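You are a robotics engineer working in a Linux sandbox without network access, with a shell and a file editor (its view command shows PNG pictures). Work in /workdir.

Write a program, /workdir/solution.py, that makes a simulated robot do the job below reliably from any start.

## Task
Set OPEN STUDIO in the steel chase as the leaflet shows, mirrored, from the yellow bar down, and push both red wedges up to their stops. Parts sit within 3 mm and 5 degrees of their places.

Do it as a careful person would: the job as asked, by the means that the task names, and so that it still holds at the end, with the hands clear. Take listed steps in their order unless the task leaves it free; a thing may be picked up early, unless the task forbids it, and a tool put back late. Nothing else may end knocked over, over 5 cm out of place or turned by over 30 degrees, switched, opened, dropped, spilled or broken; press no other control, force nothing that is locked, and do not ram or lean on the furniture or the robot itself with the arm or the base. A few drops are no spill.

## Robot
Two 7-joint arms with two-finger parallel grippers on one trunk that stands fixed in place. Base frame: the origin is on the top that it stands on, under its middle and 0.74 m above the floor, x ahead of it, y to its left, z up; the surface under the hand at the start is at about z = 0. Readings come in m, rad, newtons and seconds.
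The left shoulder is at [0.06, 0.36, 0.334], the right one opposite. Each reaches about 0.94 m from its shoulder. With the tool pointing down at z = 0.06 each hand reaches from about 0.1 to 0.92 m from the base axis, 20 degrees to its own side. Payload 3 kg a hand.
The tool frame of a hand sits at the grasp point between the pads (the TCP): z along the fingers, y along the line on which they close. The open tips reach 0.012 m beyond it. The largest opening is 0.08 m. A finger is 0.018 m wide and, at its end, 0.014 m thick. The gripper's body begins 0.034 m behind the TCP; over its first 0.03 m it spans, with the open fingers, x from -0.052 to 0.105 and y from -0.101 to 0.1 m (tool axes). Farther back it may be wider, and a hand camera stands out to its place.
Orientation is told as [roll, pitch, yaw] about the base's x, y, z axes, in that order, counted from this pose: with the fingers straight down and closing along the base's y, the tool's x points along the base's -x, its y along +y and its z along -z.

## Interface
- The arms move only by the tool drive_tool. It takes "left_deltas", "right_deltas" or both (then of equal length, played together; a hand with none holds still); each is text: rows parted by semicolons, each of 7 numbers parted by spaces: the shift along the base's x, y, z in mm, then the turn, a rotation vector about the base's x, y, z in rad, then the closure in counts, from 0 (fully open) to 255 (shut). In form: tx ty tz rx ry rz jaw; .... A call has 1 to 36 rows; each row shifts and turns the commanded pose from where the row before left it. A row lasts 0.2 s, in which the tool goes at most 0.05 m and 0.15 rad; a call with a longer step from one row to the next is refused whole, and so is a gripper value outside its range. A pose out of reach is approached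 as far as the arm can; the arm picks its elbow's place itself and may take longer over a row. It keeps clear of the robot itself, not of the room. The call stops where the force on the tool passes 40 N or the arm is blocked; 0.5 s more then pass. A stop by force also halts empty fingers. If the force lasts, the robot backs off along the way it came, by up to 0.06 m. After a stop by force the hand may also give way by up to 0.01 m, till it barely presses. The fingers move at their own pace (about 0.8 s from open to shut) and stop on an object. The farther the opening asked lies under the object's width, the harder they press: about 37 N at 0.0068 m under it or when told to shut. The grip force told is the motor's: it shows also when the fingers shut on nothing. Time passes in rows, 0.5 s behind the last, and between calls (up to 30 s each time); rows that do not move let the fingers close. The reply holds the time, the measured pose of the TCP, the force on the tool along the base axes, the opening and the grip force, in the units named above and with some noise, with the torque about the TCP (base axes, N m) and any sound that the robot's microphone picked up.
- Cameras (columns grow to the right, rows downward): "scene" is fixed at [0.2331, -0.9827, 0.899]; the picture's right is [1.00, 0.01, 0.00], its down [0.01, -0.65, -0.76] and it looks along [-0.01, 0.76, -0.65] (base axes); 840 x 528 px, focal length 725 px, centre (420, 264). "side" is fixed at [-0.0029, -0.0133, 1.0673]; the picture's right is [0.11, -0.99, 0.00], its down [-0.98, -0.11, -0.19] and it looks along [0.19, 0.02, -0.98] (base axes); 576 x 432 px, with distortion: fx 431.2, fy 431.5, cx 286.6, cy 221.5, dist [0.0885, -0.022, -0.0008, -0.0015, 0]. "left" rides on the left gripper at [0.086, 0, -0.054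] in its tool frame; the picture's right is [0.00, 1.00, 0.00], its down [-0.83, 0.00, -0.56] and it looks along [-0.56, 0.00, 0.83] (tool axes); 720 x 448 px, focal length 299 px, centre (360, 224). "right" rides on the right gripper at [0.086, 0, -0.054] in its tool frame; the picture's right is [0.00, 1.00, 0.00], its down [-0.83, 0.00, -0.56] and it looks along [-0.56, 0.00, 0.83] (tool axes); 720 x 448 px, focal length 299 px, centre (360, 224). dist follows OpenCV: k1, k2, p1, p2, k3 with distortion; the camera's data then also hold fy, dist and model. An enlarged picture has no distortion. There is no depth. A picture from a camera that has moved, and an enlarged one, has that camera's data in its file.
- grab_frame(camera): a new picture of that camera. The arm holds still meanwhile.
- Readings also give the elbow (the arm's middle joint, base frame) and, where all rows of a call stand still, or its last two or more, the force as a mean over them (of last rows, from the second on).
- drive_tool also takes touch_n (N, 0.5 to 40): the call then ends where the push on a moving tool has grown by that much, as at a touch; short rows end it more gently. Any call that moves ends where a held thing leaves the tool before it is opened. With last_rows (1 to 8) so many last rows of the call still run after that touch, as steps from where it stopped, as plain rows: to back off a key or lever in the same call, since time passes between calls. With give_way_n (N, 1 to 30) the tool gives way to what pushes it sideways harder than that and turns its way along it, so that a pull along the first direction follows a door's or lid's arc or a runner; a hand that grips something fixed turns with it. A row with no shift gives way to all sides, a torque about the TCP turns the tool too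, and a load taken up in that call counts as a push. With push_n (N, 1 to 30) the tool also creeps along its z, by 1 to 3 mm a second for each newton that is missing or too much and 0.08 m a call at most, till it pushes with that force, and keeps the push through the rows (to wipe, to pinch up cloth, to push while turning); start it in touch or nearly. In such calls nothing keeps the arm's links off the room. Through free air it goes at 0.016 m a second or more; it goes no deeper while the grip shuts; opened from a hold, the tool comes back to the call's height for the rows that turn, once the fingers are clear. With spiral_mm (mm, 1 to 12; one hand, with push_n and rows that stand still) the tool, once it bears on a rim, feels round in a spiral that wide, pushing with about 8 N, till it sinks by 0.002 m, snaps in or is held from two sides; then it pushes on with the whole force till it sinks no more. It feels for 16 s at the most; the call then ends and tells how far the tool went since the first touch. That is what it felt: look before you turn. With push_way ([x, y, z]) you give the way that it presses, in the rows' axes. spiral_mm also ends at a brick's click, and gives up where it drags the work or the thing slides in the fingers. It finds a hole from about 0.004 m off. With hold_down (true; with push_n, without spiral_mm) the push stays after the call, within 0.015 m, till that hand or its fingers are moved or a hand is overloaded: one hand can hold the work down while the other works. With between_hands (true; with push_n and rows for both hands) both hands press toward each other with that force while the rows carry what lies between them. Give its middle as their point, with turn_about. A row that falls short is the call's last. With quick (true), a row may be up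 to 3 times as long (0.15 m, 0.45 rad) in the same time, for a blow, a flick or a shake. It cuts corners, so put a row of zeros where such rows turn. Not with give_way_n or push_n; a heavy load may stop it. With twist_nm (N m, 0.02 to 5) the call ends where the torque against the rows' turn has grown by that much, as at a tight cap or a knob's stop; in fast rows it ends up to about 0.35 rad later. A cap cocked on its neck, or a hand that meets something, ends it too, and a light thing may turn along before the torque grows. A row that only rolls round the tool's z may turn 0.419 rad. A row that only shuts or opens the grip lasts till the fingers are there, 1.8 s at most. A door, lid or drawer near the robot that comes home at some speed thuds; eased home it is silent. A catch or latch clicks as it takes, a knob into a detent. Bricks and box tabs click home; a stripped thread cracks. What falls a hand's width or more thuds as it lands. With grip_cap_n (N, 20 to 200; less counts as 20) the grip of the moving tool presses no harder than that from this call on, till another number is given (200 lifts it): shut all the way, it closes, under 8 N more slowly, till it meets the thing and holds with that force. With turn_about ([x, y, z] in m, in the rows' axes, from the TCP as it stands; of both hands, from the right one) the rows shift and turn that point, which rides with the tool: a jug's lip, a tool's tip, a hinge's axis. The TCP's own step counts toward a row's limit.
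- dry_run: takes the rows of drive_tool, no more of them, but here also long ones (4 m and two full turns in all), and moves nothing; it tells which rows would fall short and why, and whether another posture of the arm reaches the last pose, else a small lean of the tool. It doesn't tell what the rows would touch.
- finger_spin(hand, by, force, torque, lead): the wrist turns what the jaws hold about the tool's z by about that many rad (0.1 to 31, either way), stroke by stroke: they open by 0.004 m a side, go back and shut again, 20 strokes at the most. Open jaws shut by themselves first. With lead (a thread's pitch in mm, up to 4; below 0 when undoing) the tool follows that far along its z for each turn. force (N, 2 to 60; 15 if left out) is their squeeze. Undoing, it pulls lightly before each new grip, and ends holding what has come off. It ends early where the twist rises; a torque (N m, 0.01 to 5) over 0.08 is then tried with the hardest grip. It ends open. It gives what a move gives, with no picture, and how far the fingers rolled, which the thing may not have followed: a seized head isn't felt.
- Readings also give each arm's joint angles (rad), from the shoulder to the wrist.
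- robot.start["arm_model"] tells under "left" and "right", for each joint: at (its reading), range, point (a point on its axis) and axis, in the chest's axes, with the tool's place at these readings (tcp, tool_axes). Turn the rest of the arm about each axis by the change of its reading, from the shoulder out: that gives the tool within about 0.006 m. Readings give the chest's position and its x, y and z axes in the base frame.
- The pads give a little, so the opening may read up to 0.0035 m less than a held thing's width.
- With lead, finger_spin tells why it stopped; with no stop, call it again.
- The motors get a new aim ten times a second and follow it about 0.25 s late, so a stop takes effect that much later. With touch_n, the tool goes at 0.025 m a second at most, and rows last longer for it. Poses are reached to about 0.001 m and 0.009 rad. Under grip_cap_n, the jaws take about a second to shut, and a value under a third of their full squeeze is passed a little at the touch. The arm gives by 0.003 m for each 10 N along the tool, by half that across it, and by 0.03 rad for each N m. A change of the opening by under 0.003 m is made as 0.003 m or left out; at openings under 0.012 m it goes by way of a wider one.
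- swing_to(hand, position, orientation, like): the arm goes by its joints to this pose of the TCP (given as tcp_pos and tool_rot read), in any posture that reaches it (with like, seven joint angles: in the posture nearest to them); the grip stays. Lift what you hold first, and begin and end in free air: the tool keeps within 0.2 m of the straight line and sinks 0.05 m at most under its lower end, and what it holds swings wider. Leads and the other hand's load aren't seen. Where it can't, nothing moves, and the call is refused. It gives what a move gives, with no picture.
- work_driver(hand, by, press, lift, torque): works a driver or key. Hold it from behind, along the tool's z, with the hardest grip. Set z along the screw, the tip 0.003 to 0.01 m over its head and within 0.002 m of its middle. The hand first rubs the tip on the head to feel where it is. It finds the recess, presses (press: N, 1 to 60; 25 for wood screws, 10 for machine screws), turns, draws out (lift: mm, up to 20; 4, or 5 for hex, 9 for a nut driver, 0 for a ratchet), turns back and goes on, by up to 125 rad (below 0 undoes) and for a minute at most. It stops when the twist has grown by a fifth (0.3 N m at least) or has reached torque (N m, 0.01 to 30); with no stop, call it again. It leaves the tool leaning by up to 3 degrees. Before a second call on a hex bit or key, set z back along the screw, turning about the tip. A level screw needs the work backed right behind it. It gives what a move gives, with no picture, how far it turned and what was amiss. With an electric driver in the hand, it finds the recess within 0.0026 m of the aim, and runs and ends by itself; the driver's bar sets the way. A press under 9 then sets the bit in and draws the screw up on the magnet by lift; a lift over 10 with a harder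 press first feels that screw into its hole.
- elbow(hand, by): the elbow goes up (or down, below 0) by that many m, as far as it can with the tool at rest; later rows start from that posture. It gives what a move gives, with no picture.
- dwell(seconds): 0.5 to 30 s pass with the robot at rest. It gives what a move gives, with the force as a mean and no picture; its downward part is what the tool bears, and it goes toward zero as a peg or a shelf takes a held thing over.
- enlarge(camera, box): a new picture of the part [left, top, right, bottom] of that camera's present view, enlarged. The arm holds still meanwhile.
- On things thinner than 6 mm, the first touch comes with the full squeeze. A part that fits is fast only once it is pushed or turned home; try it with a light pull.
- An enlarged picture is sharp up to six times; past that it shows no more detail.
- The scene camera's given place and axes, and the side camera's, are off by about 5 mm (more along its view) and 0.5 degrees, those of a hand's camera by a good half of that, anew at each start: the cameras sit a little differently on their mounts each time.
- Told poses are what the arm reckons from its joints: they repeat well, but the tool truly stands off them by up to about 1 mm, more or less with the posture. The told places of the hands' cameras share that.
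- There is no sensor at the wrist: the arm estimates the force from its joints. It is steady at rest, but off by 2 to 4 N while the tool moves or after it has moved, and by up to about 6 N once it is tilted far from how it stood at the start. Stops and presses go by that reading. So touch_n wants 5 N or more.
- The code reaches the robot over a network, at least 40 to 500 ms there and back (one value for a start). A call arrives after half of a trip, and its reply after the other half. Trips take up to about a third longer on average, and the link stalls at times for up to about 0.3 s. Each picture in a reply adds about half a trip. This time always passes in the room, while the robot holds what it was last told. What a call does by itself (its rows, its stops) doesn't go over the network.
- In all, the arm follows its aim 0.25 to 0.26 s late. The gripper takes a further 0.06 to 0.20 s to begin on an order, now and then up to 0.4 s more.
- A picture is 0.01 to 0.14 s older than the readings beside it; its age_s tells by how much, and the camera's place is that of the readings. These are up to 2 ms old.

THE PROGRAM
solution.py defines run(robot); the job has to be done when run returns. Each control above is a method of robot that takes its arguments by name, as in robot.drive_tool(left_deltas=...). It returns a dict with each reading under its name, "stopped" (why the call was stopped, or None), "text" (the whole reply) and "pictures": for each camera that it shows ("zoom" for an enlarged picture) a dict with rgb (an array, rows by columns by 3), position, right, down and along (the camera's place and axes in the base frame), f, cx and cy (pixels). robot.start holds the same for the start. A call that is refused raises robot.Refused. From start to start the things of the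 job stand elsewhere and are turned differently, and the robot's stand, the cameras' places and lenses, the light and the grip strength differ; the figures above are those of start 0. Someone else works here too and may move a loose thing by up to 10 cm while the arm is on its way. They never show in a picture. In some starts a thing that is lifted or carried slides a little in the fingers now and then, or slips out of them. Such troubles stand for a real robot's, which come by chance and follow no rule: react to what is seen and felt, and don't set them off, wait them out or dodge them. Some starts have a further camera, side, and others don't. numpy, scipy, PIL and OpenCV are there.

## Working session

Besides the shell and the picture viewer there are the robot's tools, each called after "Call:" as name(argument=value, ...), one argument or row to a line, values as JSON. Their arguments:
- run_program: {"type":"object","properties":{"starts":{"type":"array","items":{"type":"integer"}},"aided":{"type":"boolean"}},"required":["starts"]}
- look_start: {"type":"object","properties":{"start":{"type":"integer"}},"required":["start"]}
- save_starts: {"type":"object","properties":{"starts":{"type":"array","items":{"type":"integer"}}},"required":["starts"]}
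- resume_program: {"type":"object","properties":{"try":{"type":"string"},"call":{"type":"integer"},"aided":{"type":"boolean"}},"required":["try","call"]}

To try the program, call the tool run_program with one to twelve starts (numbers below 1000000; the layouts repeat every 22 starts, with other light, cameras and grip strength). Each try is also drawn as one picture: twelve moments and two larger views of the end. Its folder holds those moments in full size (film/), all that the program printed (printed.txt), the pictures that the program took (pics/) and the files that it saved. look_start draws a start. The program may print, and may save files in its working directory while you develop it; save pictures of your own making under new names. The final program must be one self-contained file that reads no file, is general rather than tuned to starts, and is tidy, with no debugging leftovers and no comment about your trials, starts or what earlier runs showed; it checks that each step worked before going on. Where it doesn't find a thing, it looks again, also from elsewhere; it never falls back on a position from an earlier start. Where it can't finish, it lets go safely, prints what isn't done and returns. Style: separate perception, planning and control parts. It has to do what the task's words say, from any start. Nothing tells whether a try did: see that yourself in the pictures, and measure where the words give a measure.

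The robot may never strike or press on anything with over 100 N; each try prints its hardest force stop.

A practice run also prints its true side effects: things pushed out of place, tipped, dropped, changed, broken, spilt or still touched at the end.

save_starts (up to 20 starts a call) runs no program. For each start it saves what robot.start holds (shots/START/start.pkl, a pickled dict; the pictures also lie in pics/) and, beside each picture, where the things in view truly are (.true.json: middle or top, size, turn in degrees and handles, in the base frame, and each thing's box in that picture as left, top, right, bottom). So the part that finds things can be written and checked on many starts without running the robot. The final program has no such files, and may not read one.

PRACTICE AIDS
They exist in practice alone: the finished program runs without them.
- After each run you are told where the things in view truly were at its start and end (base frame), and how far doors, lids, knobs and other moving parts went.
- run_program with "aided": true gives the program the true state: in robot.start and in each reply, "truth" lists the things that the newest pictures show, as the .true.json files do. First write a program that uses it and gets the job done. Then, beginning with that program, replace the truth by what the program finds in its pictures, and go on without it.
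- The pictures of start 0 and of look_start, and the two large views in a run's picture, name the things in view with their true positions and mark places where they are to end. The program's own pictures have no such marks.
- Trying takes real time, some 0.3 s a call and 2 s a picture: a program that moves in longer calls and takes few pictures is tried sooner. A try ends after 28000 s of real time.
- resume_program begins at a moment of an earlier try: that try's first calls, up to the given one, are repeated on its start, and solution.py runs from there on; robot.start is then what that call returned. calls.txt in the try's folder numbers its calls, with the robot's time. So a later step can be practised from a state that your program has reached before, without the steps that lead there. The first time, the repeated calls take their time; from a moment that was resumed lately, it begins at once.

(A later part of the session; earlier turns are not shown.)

```bash
cd /workdir && cat src/a_geometry.py src/b_things.py
```

```text
import contextlib
import copy
import functools
import itertools
import math
from collections import Counter
from dataclasses import dataclass, field, replace

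import cv2
import numpy as np
from scipy import ndimage
from scipy.optimize import least_squares
from scipy.spatial.transform import Rotation

# =====================================================================================
# Geometry.  Lengths are in metres, angles in radians, poses are 4 x 4 matrices.
# =====================================================================================

MM = 1e-3
DEG = math.pi / 180
X, Y, Z = np.eye(3)


def rot(axis, angle=1.0):
    return Rotation.from_rotvec(np.asarray(axis, float) * angle).as_matrix()


def pose(position=(0, 0, 0), rotation=None):
    result = np.eye(4)
    result[:3, 3] = position
    if rotation is not None:
        result[:3, :3] = rotation
    return result


def turn(axis, angle):
    return pose(rotation=rot(axis, angle))


def inverse(frame):
    back = frame[:3, :3].T
    return pose(-back @ frame[:3, 3], back)


def apply(frame, points):
    return np.asarray(points, float) @ frame[:3, :3].T + frame[:3, 3]


def carried(frames, points):
    """Points as each of a stack of frames carries them."""
    return np.float32(points) @ np.float32(frames[..., :3, :3]).swapaxes(-1, -2) + np.float32(frames[..., None, :3, 3])


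def stacked(positions, rotations):
    frames = np.tile(np.eye(4), (len(positions), 1, 1))
    frames[:, :3, :3], frames[:, :3, 3] = rotations, positions
    return frames


def shifted(frames, shift):
    frames = frames.copy()
    frames[..., :3, 3] += shift
    return frames


def nudged(frame, step):
    """The frame shifted by step[:3] and turned about its own origin by step[3:]."""
    return pose(frame[:3, 3] + step[:3], rot(step[3:]) @ frame[:3, :3])


def difference(start, end):
    """The step that nudges start into end."""
    spin = Rotation.from_matrix(end[:3, :3] @ start[:3, :3].T).as_rotvec()
    return np.concatenate([end[:3, 3] - start[:3, 3], spin])


def apart(start, end):
    """Distance and angle between two poses."""
    step = difference(start, end)
    return np.linalg.norm(step[:3]), np.linalg.norm(step[3:])


def nearest_on_way(corners, point):
    """The pose nearest to a point on the way that leads straight from each of some poses to the next."""
    options = []
    for start, end in zip(corners, corners[1:]):
        step = difference(start, end)
        options.append(nudged(start, step * np.clip((point - start[:3, 3]) @ step[:3] / (step[:3] @ step[:3] + 1e-12), 0, 1)))
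    return min(options, key=lambda option: math.dist(option[:3, 3], point))


def unit(vector):
    return vector / (np.linalg.norm(vector, axis=-1, keepdims=True) + 1e-12)


def turn_between(source, target):
    """The shortest rotation that takes one unit vector to another."""
    axis = np.cross(source, target)
    return rot(unit(axis), math.atan2(np.linalg.norm(axis), source @ target))


def heading(direction):
    return math.atan2(direction[1], direction[0])


def rectangle(x0, x1, y0, y1):
    return np.array([(x0, y0), (x1, y0), (x1, y1), (x0, y1)], float)


def circle(x, y, radius):
    angles = np.arange(20) * math.pi / 10
    return np.column_stack([x + radius * np.cos(angles), y + radius * np.sin(angles)])


class Prism:
    """An outline (anticlockwise, in x and y) raised from z = low to z = high."""

    def __init__(self, outline, low, high):
        self.outline, self.low, self.high = np.asarray(outline, float), low, high
        count = len(self.outline)
        self.foot = np.column_stack([self.outline, np.full(count, low)])
        self.top = np.column_stack([self.outline, np.full(count, high)])
        self.corners = np.vstack([self.foot, self.top])
        self.sides = np.cross(unit(np.roll(self.foot, -1, 0) - self.foot), Z)
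        self.normals = np.vstack([self.sides, Z, -Z])
        self.offsets = np.append((self.sides * self.foot).sum(1), [high, -low])

    def edges(self):
        """Each edge as its two ends and the normals of the two faces that meet in it."""
        for i, side in enumerate(self.sides):
            j = (i + 1) % len(self.sides)
            yield self.top[i], self.top[j], Z, side
            yield self.foot[i], self.foot[j], -Z, side
            yield self.foot[j], self.top[j], side, self.sides[j]

    def distance(self, points):
        """Signed distance of points from a convex prism (never overestimated)."""
        return (points @ self.normals.T - self.offsets).max(-1)

    def blocks(self, points, eye):
        """Whether a convex prism lies between each point and the eye."""
        rate = (eye - points) @ self.normals.T
        room = self.offsets - points @ self.normals.T - 0.15 * MM
        share = room / np.where(abs(rate) < 1e-12, 1e-12, rate)
        enter = np.where(rate < 0, share, 0).max(1)
        leave = np.where(rate >= 0, share, 1).min(1)
        return enter < leave


def box(x0, x1, y0, y1, z0, z1):
    """A box, given in millimetres."""
    return Prism(rectangle(x0, x1, y0, y1) * MM, z0 * MM, z1 * MM)

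# =====================================================================================
# The things of the job.  In each thing's own frame, as it lies in the finished forme,
# x points to the right, y to the yellow head bar and z up.
# =====================================================================================

SLAB_TOP, CHASE_FLOOR = 12 * MM, 16 * MM
CHASE_WIDTH, CHASE_LENGTH, WALL_HEIGHT, WALL_THICKNESS = 159.2 * MM, 152.2 * MM, 14 * MM, 12 * MM
SORT_WIDTHS = dict(O=31, P=26, E=24, N=32, S=28, T=27, U=29, D=30, I=12, H=31, L=23)
STROKE = 6.7
ANY_EDGE, DARK_INSIDE = 0, 1


def arc(x, y, radius, start, end):
    angles = np.radians(np.linspace(start, end, 7))
    return list(zip(x + radius * np.cos(angles), y + radius * np.sin(angles)))


def glyph_strokes(letter):
    """The middle lines of a mirrored letter, in millimetres."""
    a, b = (SORT_WIDTHS[letter] - 3 - STROKE) / 2, 24 - STROKE / 2
    stem, other_stem = [(a, -24), (a, 24)], [(-a, -24), (-a, 24)]
    top, foot = [(-20, b), (20, b)], [(-20, -b), (20, -b)]
    return {
        "O": [arc(0, b - a, a, 0, 180) + arc(0, a - b, a, 180, 360) + [(a, b - a)]],
        "P": [stem, [(a, b)] + arc(6 - a, b - 6, 6, 90, 180) + arc(6 - a, 4, 6, 180, 270) + [(a, -2)]],
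        "E": [stem, top, foot, [(a, 0), (-7.5, 0)]],
        "N": [stem, other_stem, [(-a - 1.5, -27), (a + 1.5, 27)]],
        "S": [arc(0, b - a, a, 180, 0) + [(5.6, 3), (-5.6, -3)] + arc(0, a - b, a, 180, 360)],
        "T": [top, [(0, -24), (0, 24)]],
        "U": [[(-a, 24)] + arc(0, a - b, a, 180, 360) + [(a, 24)]],
        "D": [stem, [(a, b)] + arc(12 - a, b - 12, 12, 90, 180) + arc(12 - a, 12 - b, 12, 180, 270) + [(a, -b)]],
        "I": [[(0, -24), (0, 24)]],
        "H": [stem, other_stem, [(-a, 0), (a, 0)]],
        "L": [stem, foot],
    }[letter]


def glyph_outlines(letter):
    """The borders of the raised face of a sort, with the face to their left."""
    scale, half = 10, np.array([SORT_WIDTHS[letter] / 2 - 1.5, 24])
    face = np.zeros((2 * half[::-1] * scale).astype(int), np.uint8)
    for line in glyph_strokes(letter):
        line = (np.array(line, float) + half) * scale - 0.5
        for start, end in zip(line, line[1:]):
            aside = unit(end - start)[::-1] * (1, -1) * (STROKE * scale - 1) / 2
            cv2.fillConvexPoly(face, np.int32(np.round([start + aside, end + aside, end - aside, start - aside])), 1)
        for joint in np.int32(np.round(line[1:-1])):
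            cv2.circle(face, tuple(joint), int(STROKE * scale / 2), 1, -1)
    borders, _ = cv2.findContours(face, cv2.RETR_LIST, cv2.CHAIN_APPROX_NONE)
    return [((cv2.approxPolyDP(border, 2.5, True)[::-1, 0] + 0.5) / scale - half) * MM
            for border in borders if cv2.contourArea(border) > scale ** 2]


def covered(outlines, points, margin=0.0):
    """Which points (x, y) lie in the area that the outlines enclose, or within a margin of it."""
    depths = np.array([[cv2.pointPolygonTest(np.float32(outline / MM), tuple(point / MM), True)
                        for point in points] for outline in outlines]).reshape(len(outlines), len(points))
    return ((depths > 0).sum(0) % 2 == 1) | (abs(depths) < margin / MM).any(0)


class Edges:
    """Points along edges, each with its direction, the normals of its two faces and its look."""

    def __init__(self, edges, pitch=3 * MM):
        rows = []
        for start, end, first, second, look in edges:
            count = max(1, round(math.dist(start, end) / pitch))
            for share in (np.arange(count) + 0.5) / count:
                rows.append([*(start + share * (end - start)), *unit(end - start), *first, *second, look])
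        rows = np.array(rows)
        self.points, self.ways, self.first, self.second = (rows[:, i:i + 3] for i in range(0, 12, 3))
        self.looks = rows[:, 12]


def plain(edges):
    return [(*edge, ANY_EDGE) for edge in edges]


class Kind:
    """The shape and colour of a part, about the middle of the box that bounds it.

    Its pinches are the blocks within it that can be gripped, each with the axis to close along.
    """

    def __init__(self, name, colour, outline, height, pieces=(), letter=False, half_turns=(), pinches=()):
        self.name, self.colour = name, colour
        outline = np.array(outline, float) * MM
        self.size = np.append(np.ptp(outline, axis=0), height * MM)
        low, high = -self.size[2] / 2, self.size[2] / 2
        self.solids = [Prism(np.array(piece) * MM, low, high) for piece in pieces] or [Prism(outline, low, high)]
        self.glyph = glyph_outlines(name) if letter else []
        self.body = Prism(outline, low, high - 2.5 * MM * letter)
        self.corners = Prism(outline, low, high).corners
        self.pinches = pinches or [pinch for pinch in ((self.body, 0), (self.body, 1), (self.solids[0], 2))
                                   if self.size[pinch[1]] < 60 * MM]
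        self.self_screens = self.solids if pieces else [self.body] * letter
        self.symmetries = [np.eye(4)] + [turn(axis, math.pi) for axis in half_turns]
        edges = plain(self.body.edges())
        for border in self.glyph:
            edges += [(*edge, DARK_INSIDE) for edge in Prism(border, self.body.high, high).edges()
                      if edge[0][2] == edge[1][2]]
        self.edges = Edges(edges)
        self.frame_points = np.vstack([self.corners, Edges(plain(Prism(outline, low, high).edges()), 7 * MM).points])
        self.skin, self.skin_normals, self.skin_areas, self.skin_inked = self.sample_skin(3.4 * MM)
        self.skin_faces = np.float32(self.skin_normals @ self.body.normals.T > 0.999)

    def sample_skin(self, pitch):
        """Points spread over all faces: their places, normals, areas and whether they are inked."""
        def steps(length):
            count = max(2, round(length / pitch))
            return (np.arange(count) + 0.5) / count

        body, rows = self.body, []
        plan = (np.array(list(itertools.product(steps(self.size[0]), steps(self.size[1])))) - 0.5) * self.size[:2]
        cell = self.size[0] * self.size[1] / len(plan)
        plan = plan[covered([body.outline], plan)]
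        for point, inked in zip(plan, covered(self.glyph, plan)):
            rows += [[*point, self.size[2] / 2 if inked else body.high, *Z, cell, inked], [*point, body.low, *-Z, cell, 0]]
        for start, end, normal in zip(body.foot, np.roll(body.foot, -1, 0), body.sides):
            length, height = math.dist(start, end), body.high - body.low
            shares = list(itertools.product(steps(length), steps(height)))
            for along, up in shares:
                rows.append([*(start + along * (end - start) + up * height * Z), *normal, length * height / len(shares), 0])
            if self.glyph:
                rim = start + steps(length)[:, None] * (end - start) + (height + 1.25 * MM) * Z - 2 * MM * normal
                for point in rim[covered(self.glyph, rim[:, :2], 2 * MM)]:
                    rows.append([*point, *normal, length * 2.5 * MM / len(rim), 1])
        rows = np.array(rows)
        return rows[:, :3], rows[:, 3:6], rows[:, 6], rows[:, 7] > 0


def centred(width, length):
    return rectangle(-width / 2, width / 2, -length / 2, length / 2)


SORTS = {letter: Kind(letter, "boxwood", centred(width, 50), 23, letter=True, half_turns=[Z] * (letter in "ONSIH"))
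         for letter, width in SORT_WIDTHS.items()}
SPACER = Kind("spacing block", "pale", centred(22, 50), 17, half_turns=[X, Y, Z])
REGLET = Kind("reglet", "pale", centred(157, 10), 16, half_turns=[X, Y, Z])
WEDGE = Kind("wedge", "red", [(-18, -14), (18, -14), (18, 9.5), (-18, 14)], 22,
             pinches=[(box(-18, 18, -14, 9.5, -11, 11), 0), (box(-12, 12, -14, 12, -11, 11), 1),
                      (box(-18, 18, -14, 9.5, -11, 11), 2)])
STICK = Kind("foot stick", "brown",
             [(-78.5, 13.5), (-78.5, 3.5), (-14.5, -4.5), (-14.5, -13.5), (0, -13.5), (0, 3.5), (64, -4.5),
              (64, -13.5), (78.5, -13.5), (78.5, 13.5)], 14,
             pieces=[[(-78.5, 3.5), (-14.5, -4.5), (-14.5, 13.5), (-78.5, 13.5)], rectangle(-14.5, 0, -13.5, 13.5),
                     [(0, 3.5), (64, -4.5), (64, 13.5), (0, 13.5)], rectangle(64, 78.5, -13.5, 13.5)],
             pinches=[(box(-14.5, 0, -13.5, -4.5, -7, 7), 0), (box(-14.5, 0, -13.5, 13.5, -7, 7), 1),
                      (box(64, 78.5, -13.5, 13.5, -7, 7), 1), (box(-65, -35, 0, 13.5, -7, 7), 1),
                      (box(20, 45, -0.5, 13.5, -7, 7), 1), (box(-60, 60, 0, 13.5, -7, 7), 2)])


class Fixture:
    """Something that is seen and kept clear of, but never picked up."""

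    def __init__(self, name, solids, edges=()):
        self.name, self.edges = name, Edges(plain(edges), 5 * MM) if edges else None
        self.solids = self.self_screens = solids


def chase_shape():
    """The chase, about the middle of its floor."""
    x, y, wall = CHASE_WIDTH / 2, CHASE_LENGTH / 2, WALL_THICKNESS
    bars = [(-x - wall, -x, -y - wall, y + wall), (x, x + wall, -y - wall, y + wall),
            (-x, x, -y - wall, -y), (-x, x, y, y + wall)]
    outside = Prism(centred(2 * (x + wall), 2 * (y + wall)), SLAB_TOP - CHASE_FLOOR, WALL_HEIGHT)
    inside = list(Prism(centred(2 * x, 2 * y), 0, WALL_HEIGHT).edges())
    label = Prism(rectangle(-30, 30, -3.75, 3.75) * MM + (0, y + wall / 2), 0, WALL_HEIGHT)
    edges = list(outside.edges()) + [(start, end, Z, Z) for start, end, *_ in list(label.edges())[::3]]
    edges += [(start, end, Z, -side) for start, end, _, side in inside[::3]]
    solids = [Prism(rectangle(*bar), outside.low, WALL_HEIGHT) for bar in bars] + [Prism(outside.outline, outside.low, 0)]
    return Fixture("chase", solids, edges)


CHASE = chase_shape()
SLAB_BOX = box(-360, 360, -140, 140, -12, 0)
SLAB = Fixture("slab", [SLAB_BOX], list(SLAB_BOX.edges()))
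LEAFLET = Fixture("leaflet", [Prism([(0, 0), (0.25, 0), (0.15, 0.26)], -0.212, 0.212)])
FINGER_SHAPE = Fixture("finger", [box(0, 16, -8, 13, -10, 10),
                                  Prism(np.array([(0, -36), (29, -36), (29, -21), (16, -6), (0, -6)]) * MM, -12 * MM, 12 * MM)])
TABLE = Fixture("table", [box(-500, 1200, -1200, 1200, -100, 0)])
ROBOT_FEET = Fixture("robot", [Prism(circle(0.06, y, 0.078), 0, 0.3) for y in (-0.36, 0.36)])
MAST = Fixture("mast", [Prism(circle(0, 0, 0.052), 0, 0.085), box(-125, 75, -31, 31, 80, 120), Prism(circle(0, 0, 0.025), 0, 1.1)])
KEEP_CLEAR = Fixture("robot", [Prism(circle(0.067, y, 0.0965), 0.028, 0.19) for y in (-0.354, 0.354)])


@dataclass(eq=False)
class Thing:
    """Something at a pose.  Doubts are the kinds that a sort may be while it hasn't been read for sure."""
    kind: object
    pose: np.ndarray = field(default_factory=lambda: np.eye(4))
    doubts: tuple = ()
    inspected: bool = False

    @property
    def middle(self):
        return self.pose[:3, 3]

    @property
    def corners(self):
        return apply(self.pose, self.kind.corners)


@dataclass(eq=False)
class Slot:
    """A part's place in the chase (home) and the path of poses along which the hand sets it in.

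    A part that is packed has to lie against its neighbour on the right, to leave room for the next.
    """
    kind: Kind
    home: np.ndarray
    path: list
    packed: bool


FINGER_ROOM, ELBOW_ROOM, OVER_WALL = 21 * MM, 2.5 * MM, WALL_HEIGHT + 3 * MM
WEDGE_RUN, STICK_STOPS = 22 * MM, (64 * MM, -14.5 * MM)


def forme():
    """The slots in the order of the leaflet.  Type reads mirrored, so each line starts on the right.

    The last part of a line is slid against its neighbour while it is still above the wall, and then lowered.
    """
    slots, right, head = [], CHASE_WIDTH / 2, CHASE_LENGTH / 2
    short, left, nudge = -FINGER_ROOM * Y, -ELBOW_ROOM * X, 0.6 * MM * X

    def add(kind, x, y, *shifts, packed=False):
        home = pose([x, y, kind.size[2] / 2])
        slots.append(Slot(kind, home, [shifted(home, shift) for shift in shifts], packed))

    for line in ([SPACER, *map(SORTS.get, "OPEN"), SPACER], [REGLET], [*map(SORTS.get, "STUDIO")]):
        edge, y = right, head - line[0].size[1] / 2
        for kind in line[:-1]:
            add(kind, edge - kind.size[0] / 2, y, short + left, short + nudge, packed=True)
            edge -= kind.size[0]
        if len(line) > 1:
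            add(line[-1], edge - line[-1].size[0] / 2, y, short + left + OVER_WALL * Z, short + nudge + OVER_WALL * Z, short - nudge)
        else:
            add(line[-1], 0, y, short)
        head -= line[0].size[1]
    stick = right - STICK.size[0] / 2
    add(STICK, stick, head - STICK.size[1] / 2, -stick * X - ELBOW_ROOM * Y, 0.6 * MM * Y)
    for stop in STICK_STOPS:
        add(WEDGE, stick + stop - WEDGE.size[0] / 2, (WEDGE.size[1] - CHASE_LENGTH + MM) / 2, -WEDGE_RUN * X)
    return slots
```

```bash
cd /workdir && cat src/c1_views.py src/c2_fixtures.py
```

```text
# =====================================================================================
# Perception: pictures, and shapes fitted to the edges in them.
# =====================================================================================


CAMERA_MOUNT = pose([0.086, 0, -0.054], rot(Y, -0.597) @ rot(Z, math.pi / 2))


@dataclass(eq=False)
class Camera:
    """What has been learnt of a hand's camera: its error on the mount and the slab's colour in it."""
    error: np.ndarray = field(default_factory=lambda: np.eye(4))
    grey: np.ndarray = None
    table: np.ndarray = None


class View:
    """A picture from a hand's camera.  It is placed by the hand's own reading, so that sight and motion agree."""

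    def __init__(self, picture, camera, tool_position, opening):
        axes = Rotation.from_matrix(np.column_stack([picture["right"], picture["down"], picture["along"]])).as_matrix()
        self.tool = pose(tool_position, axes @ CAMERA_MOUNT[:3, :3].T)
        self.camera, self.screens, self.focal = camera, finger_screens(self.tool, opening), picture["f"]
        self.centre = np.array([picture["cx"], picture["cy"]]) - 0.5
        self.levels = cv2.GaussianBlur(picture["rgb"].astype(np.float32), (0, 0), 0.8) + 12
        self.shades = np.log(self.levels)
        self.extent, self.evidence = np.array(self.shades.shape[1::-1]), None

    @property
    def frame(self):
        return self.tool @ CAMERA_MOUNT @ self.camera.error

    @property
    def eye(self):
        return self.frame[:3, 3]

    def within(self, frame):
        """The same view, told in the axes of some frame."""
        view = copy.copy(self)
        view.tool = inverse(frame) @ self.tool
        view.screens = [Thing(screen.kind, inverse(frame) @ screen.pose) for screen in self.screens]
        return view

    def project(self, points):
        local = apply(inverse(self.frame), points)
        return local[..., :2] / np.maximum(local[..., 2:], 1e-3) * self.focal + self.centre

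    def shows(self, points, margin=2):
        pixels = self.project(points)
        return ((pixels > margin) & (pixels < self.extent - margin)).all(-1)

    def commands(self, point):
        """Whether the view shows a point with its surroundings, and from well above."""
        return (self.shows(point, 25) and unit(self.eye - point)[2] > math.cos(56 * DEG)
                and not hidden(point[None], self.eye, [*self.screens, Thing(ROBOT_FEET), Thing(MAST)])[0])

    def at_height(self, pixels, height):
        """Where the rays through some pixels meet a level plane."""
        slopes = (np.asarray(pixels, float) - self.centre) / self.focal
        rays = np.concatenate([slopes, np.ones_like(slopes[..., :1])], -1) @ self.frame[:3, :3].T
        return self.eye + rays * (height - self.eye[2]) / np.minimum(rays[..., 2:], -1e-3)


def finger_screens(tool, opening):
    """The two fingers of a hand, as things that hide what lies behind them."""
    return [Thing(FINGER_SHAPE, tool @ turn(Z, half_turn) @ pose(Y * opening / 2, np.column_stack([Y, Z, X])))
            for half_turn in (0, math.pi)]


def sample(image, pixels):
    """An image read between its pixels, at a table of places."""
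    return cv2.remap(image, np.float32(pixels), None, cv2.INTER_LINEAR, borderMode=cv2.BORDER_REPLICATE)


def hidden(points, eye, things):
    mask = np.zeros(len(points), bool)
    for thing in things:
        back = inverse(thing.pose)
        local, viewpoint = apply(back, points), apply(back, eye)
        for solid in thing.kind.solids:
            mask |= solid.blocks(local, viewpoint)
    return mask


def visible_edges(view, thing, screens=()):
    """The numbers of the edge points of a thing that a view should show."""
    edges, viewpoint = thing.kind.edges, apply(inverse(thing.pose), view.eye)
    sight = unit(viewpoint - edges.points)
    first, second = (sight * edges.first).sum(1), (sight * edges.second).sum(1)
    outline = (first > 0) != (second > 0)
    crease = (np.minimum(first, second) > 0.15) & (edges.looks == ANY_EDGE)
    points = apply(thing.pose, edges.points)
    chosen = np.flatnonzero((outline | crease) & view.shows(points, 5) & (abs((sight * edges.ways).sum(1)) < 0.95))
    for solid in thing.kind.self_screens:
        chosen = chosen[~solid.blocks(edges.points[chosen], viewpoint)]
    screens = [screen for screen in (*screens, *view.screens) if screen is not thing]
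    return chosen[~hidden(points[chosen], view.eye, screens)]


@dataclass
class Trace:
    """Edge points of a thing and where a view really shows them, measured across the edges."""
    view: View
    thing: Thing
    points: np.ndarray
    across: np.ndarray
    found: np.ndarray
    strength: np.ndarray

    def misfit(self):
        """How far each point lies from its edge in the picture, in metres at the thing."""
        points = apply(self.thing.pose, self.points)
        depth = (points - self.view.eye) @ self.view.frame[:3, 2]
        return ((self.view.project(points) * self.across).sum(1) - self.found) * depth / self.view.focal

    def gradients(self):
        """How the misfits change with a nudge of the thing, and with one of the camera on its mount."""
        points = apply(self.thing.pose, self.points)
        local = apply(inverse(self.view.frame), points)
        slope = np.column_stack([self.across, -(self.across * local[:, :2]).sum(1) / local[:, 2]])
        outward = slope @ self.view.frame[:3, :3].T
        return (np.hstack([outward, np.cross(points - self.thing.middle, outward)]),
                -np.hstack([slope, np.cross(local, slope)]))


def trace(view, thing, chosen, reach):
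    """Search the picture across each chosen edge point, as far as reach, for the sharpest change."""
    edges = thing.kind.edges
    points = apply(thing.pose, edges.points[chosen])
    pixels = view.project(points)
    along = unit(view.project(points + MM * edges.ways[chosen] @ thing.pose[:3, :3].T) - pixels)
    across = along[:, ::-1] * (-1, 1)
    scale = view.focal / np.linalg.norm(points - view.eye, axis=1).mean()
    radius, blur = reach * scale + 1, max(1.0, scale * 0.3 * MM)
    offsets = np.arange(-math.ceil(2 * radius / blur) - 2, math.ceil(2 * radius / blur) + 3) * blur / 2
    line = pixels[:, None] + offsets[:, None] * across[:, None]
    profile = sum(sample(view.levels, line + step * blur * along[:, None]) for step in (-1.5, 0, 1.5))
    change = (profile[:, 4:] - profile[:, :-4]) / profile.mean(1, keepdims=True)
    sharpness = np.where(edges.looks[chosen, None] == DARK_INSIDE, change.sum(2) / math.sqrt(3),
                         np.linalg.norm(change, axis=2))
    offsets = offsets[2:-2]
    best = (sharpness * np.exp(-0.5 * (offsets / radius) ** 2)).argmax(1).clip(1, len(offsets) - 2)
    before, peak, after = (sharpness[np.arange(len(best)), best + step] for step in (-1, 0, 1))
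    fraction = np.clip(0.5 * (before - after) / np.minimum(before - 2 * peak + after, -1e-6), -2, 2)
    found = (pixels * across).sum(1) + offsets[best] + fraction * blur / 2
    return Trace(view, thing, edges.points[chosen], across, found, np.clip(peak / 0.15, 0, 1) * (abs(fraction) < 2))


def spread(shift, angle):
    """How far a pose may be off: along the three axes (mm) and about them (degrees)."""
    return np.concatenate([np.broadcast_to(shift, 3) * MM, np.broadcast_to(angle, 3) * DEG])


FREE, LEVEL, MOUNT = spread(20, 20), spread((20, 20, 0.2), (0.05, 0.05, 20)), spread((3, 3, 6), 0.5)
EDGE_NOISE = 1.2 * MM


class Adjustment:
    """Robust least squares over the poses of things (a dict of each to its spread) and of cameras."""

    def __init__(self, things, cameras=()):
        self.things, self.cameras = things, cameras
        self.spreads = np.concatenate([*things.values(), *[MOUNT] * len(cameras)])
        self.moved = np.zeros(len(self.spreads))
        self.slots = {unknown: slice(6 * i, 6 * i + 6) for i, unknown in enumerate([*things, *cameras])}

    def improve(self, traces, tolerance):
        normal, pull = np.diag(self.spreads ** -2.0), -self.moved / self.spreads ** 2
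        for traced in traces:
            misfit, rows = traced.misfit(), np.zeros((len(traced.points), len(self.spreads)))
            rows[:, self.slots[traced.thing]], of_camera = traced.gradients()
            if traced.view.camera in self.slots:
                rows[:, self.slots[traced.view.camera]] = of_camera
            weights = traced.strength / (1 + (misfit / tolerance) ** 2) / EDGE_NOISE ** 2
            normal += rows.T @ (rows * weights[:, None])
            pull -= rows.T @ (misfit * weights)
        step = np.linalg.solve(normal, pull)
        self.moved += step
        for thing in self.things:
            thing.pose = nudged(thing.pose, step[self.slots[thing]])
        for camera in self.cameras:
            camera.error = camera.error @ nudged(np.eye(4), step[self.slots[camera]])


def fit(views, things, reaches, screens=(), cameras=()):
    """Move things onto their edges in the views, searching as far as each reach (mm) in turn."""
    adjustment = Adjustment(things, cameras)
    seen = [(view, thing, visible_edges(view, thing, screens)) for view in views for thing in things]
    for reach in reaches:
        traces = [trace(view, thing, chosen, reach * MM) for view, thing, chosen in seen if len(chosen)]
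        for _ in range(3):
            adjustment.improve(traces, max(0.25, reach / 3) * MM)


def agreement(views, thing, screens=()):
    """The share of a thing's edges that the views show in their places; None if it is out of sight."""
    shares = []
    for view in views:
        chosen = visible_edges(view, thing, screens)
        if len(chosen):
            traced = trace(view, thing, chosen, 1.5 * MM)
            slack = 0.4 * MM + 0.7 * math.dist(view.eye, thing.middle) / view.focal
            shares.append(traced.strength * np.exp(-0.5 * (traced.misfit() / slack) ** 2))
    return np.concatenate(shares).mean() if sum(map(len, shares)) >= 12 else None
def tints(shades):
    """Lightness, warmth (red over blue) and greenness of colours given as logarithms."""
    return shades @ np.float32([[1 / 3, 1, -0.5], [1 / 3, 0, 1], [1 / 3, -1, -0.5]])


def patches(mask, least):
    """The pixels (column, row) of each connected patch of a mask that has some size."""
    count, labels, stats, _ = cv2.connectedComponentsWithStats(np.uint8(mask))
    return [np.argwhere(labels == label)[:, ::-1] for label in range(1, count) if stats[label, cv2.CC_STAT_AREA] >= least]


def long_axis(points):
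    """The middle, direction and length of a flat cloud of points."""
    middle = points.mean(0)
    variances, axes = np.linalg.eigh(np.cov((points - middle)[:, :2].T))
    return middle, heading(axes[:, 1]), math.sqrt(12 * variances[1])


def spot_chase(view):
    """The chase as one view shows it, found by its yellow label; None if it isn't there."""
    greenness, candidates = tints(view.shades)[..., 2], []
    for patch in patches(greenness > np.median(greenness) + 0.25, 80):
        middle, direction, length = long_axis(view.at_height(patch, CHASE_FLOOR + WALL_HEIGHT))
        for half_turn in (0, math.pi) if 45 * MM < length < 200 * MM else ():
            label = pose([*middle[:2], CHASE_FLOOR], rot(Z, direction + half_turn))
            chase = Thing(CHASE, label @ pose(-Y * (CHASE_LENGTH + WALL_THICKNESS) / 2))
            fit([view], {chase: spread(10, (0.5, 0.5, 5))}, (5, 4, 4, 3, 2, 1.5, 1, 0.7))
            if view.shows(chase.middle, 30):
                candidates.append((agreement([view], chase) or 0, chase))
    share, chase = max(candidates, key=lambda candidate: candidate[0], default=(0, None))
    return chase if share > 0.55 else None


def find_chase(views):
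    """The chase, from all the views that show it; the cameras' errors are found along with it."""
    sightings = [(view, twin) for view in views if (twin := spot_chase(view))]
    if not sightings:
        return None
    last = sightings[-1][1]
    chase = Thing(CHASE, pose([*last.middle[:2], CHASE_FLOOR], rot(Z, heading(last.pose[:, 0]))))
    traces = [replace(trace(view, twin, visible_edges(view, twin), MM), thing=chase) for view, twin in sightings]
    adjustment = Adjustment({chase: LEVEL}, list({view.camera: None for view, _ in sightings}))
    for tolerance in (10, 5, 2, 1, 0.5):
        adjustment.improve(traces, tolerance * MM)
    return chase


class Plan:
    """A level grid over a part of the table, onto which views are laid."""

    def __init__(self, low, high, pitch):
        self.xs, self.ys = (np.arange(start, end, pitch) for start, end in zip(low, high))
        self.pitch = pitch

    def points(self, height):
        return np.dstack([*np.meshgrid(self.xs, self.ys), np.full((len(self.ys), len(self.xs)), height)])

    def mean(self, views, layers, height):
        """The mean over the views of one image layer for each, at a height; zero where none sees."""
        points = self.points(height)
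        shown = [view.shows(points) for view in views]
        total = sum(sample(layer, view.project(points)) * mask for view, layer, mask in zip(views, layers, shown))
        return total / np.maximum(1, sum(shown))

    def place(self, index):
        row, column = np.unravel_index(index, (len(self.ys), len(self.xs)))
        return np.stack([self.xs[column], self.ys[row]], -1)


BENCH_LOW, BENCH_HIGH = (0.05, -0.68), (0.60, 0.68)


def greyness(view):
    """The pixels that are far less warm in colour than the table: slab, steel and paper."""
    warmth = tints(view.shades)[..., 1]
    return np.float32(warmth < np.percentile(warmth, 3) + 0.3)


def find_slab(views, chase):
    """The grey slab under the chase; its edges refine the cameras' errors."""
    plan = Plan(BENCH_LOW, BENCH_HIGH, 4 * MM)
    grey = plan.mean(views, [greyness(view) - 0.5 for view in views], SLAB_TOP)
    window = np.int32(np.ptp(SLAB_BOX.outline, axis=0)[::-1] / plan.pitch)
    middle = plan.place(cv2.blur(grey, tuple(window), borderType=cv2.BORDER_CONSTANT).argmax())
    slab = Thing(SLAB, pose([*middle, SLAB_TOP], rot(Z, -math.pi / 2)))
    fit(views, {slab: LEVEL}, (12, 8, 5, 3))
    fit(views, {slab: LEVEL, chase: LEVEL}, (3, 2, 1.5, 1, 0.7), cameras=list({view.camera: None for view in views}))
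    return slab


def find_leaflet(views, slab):
    """The leaflet on its stand beyond the slab, found by its lower edge; None if it stands out of the way."""
    plan = Plan((slab.middle[0], BENCH_LOW[1]), BENCH_HIGH, 2 * MM)
    paper, candidates = plan.mean(views, [greyness(view) for view in views], 0), []
    around = Plan((-0.061, -0.241), (0.062, 0.242), plan.pitch).points(0) + plan.pitch / 2 * (X + Y)
    for angle in np.arange(-12, 12.1) * DEG:
        behind, along, _ = np.moveaxis(around @ rot(Z, angle), 2, 0)
        pattern = np.sign(behind) * (abs(behind) < 8 * MM) * (abs(along) < LEAFLET.solids[0].high)
        match = cv2.filter2D(paper, -1, pattern / (pattern > 0).sum(), borderType=cv2.BORDER_REPLICATE)
        place = pose([*plan.place(match.argmax()), 0], rot(Z, angle) @ rot(X, math.pi / 2))
        candidates.append((match.max(), Thing(LEAFLET, place)))
    share, leaflet = max(candidates, key=lambda candidate: candidate[0])
    return leaflet if share > 0.25 else None
```

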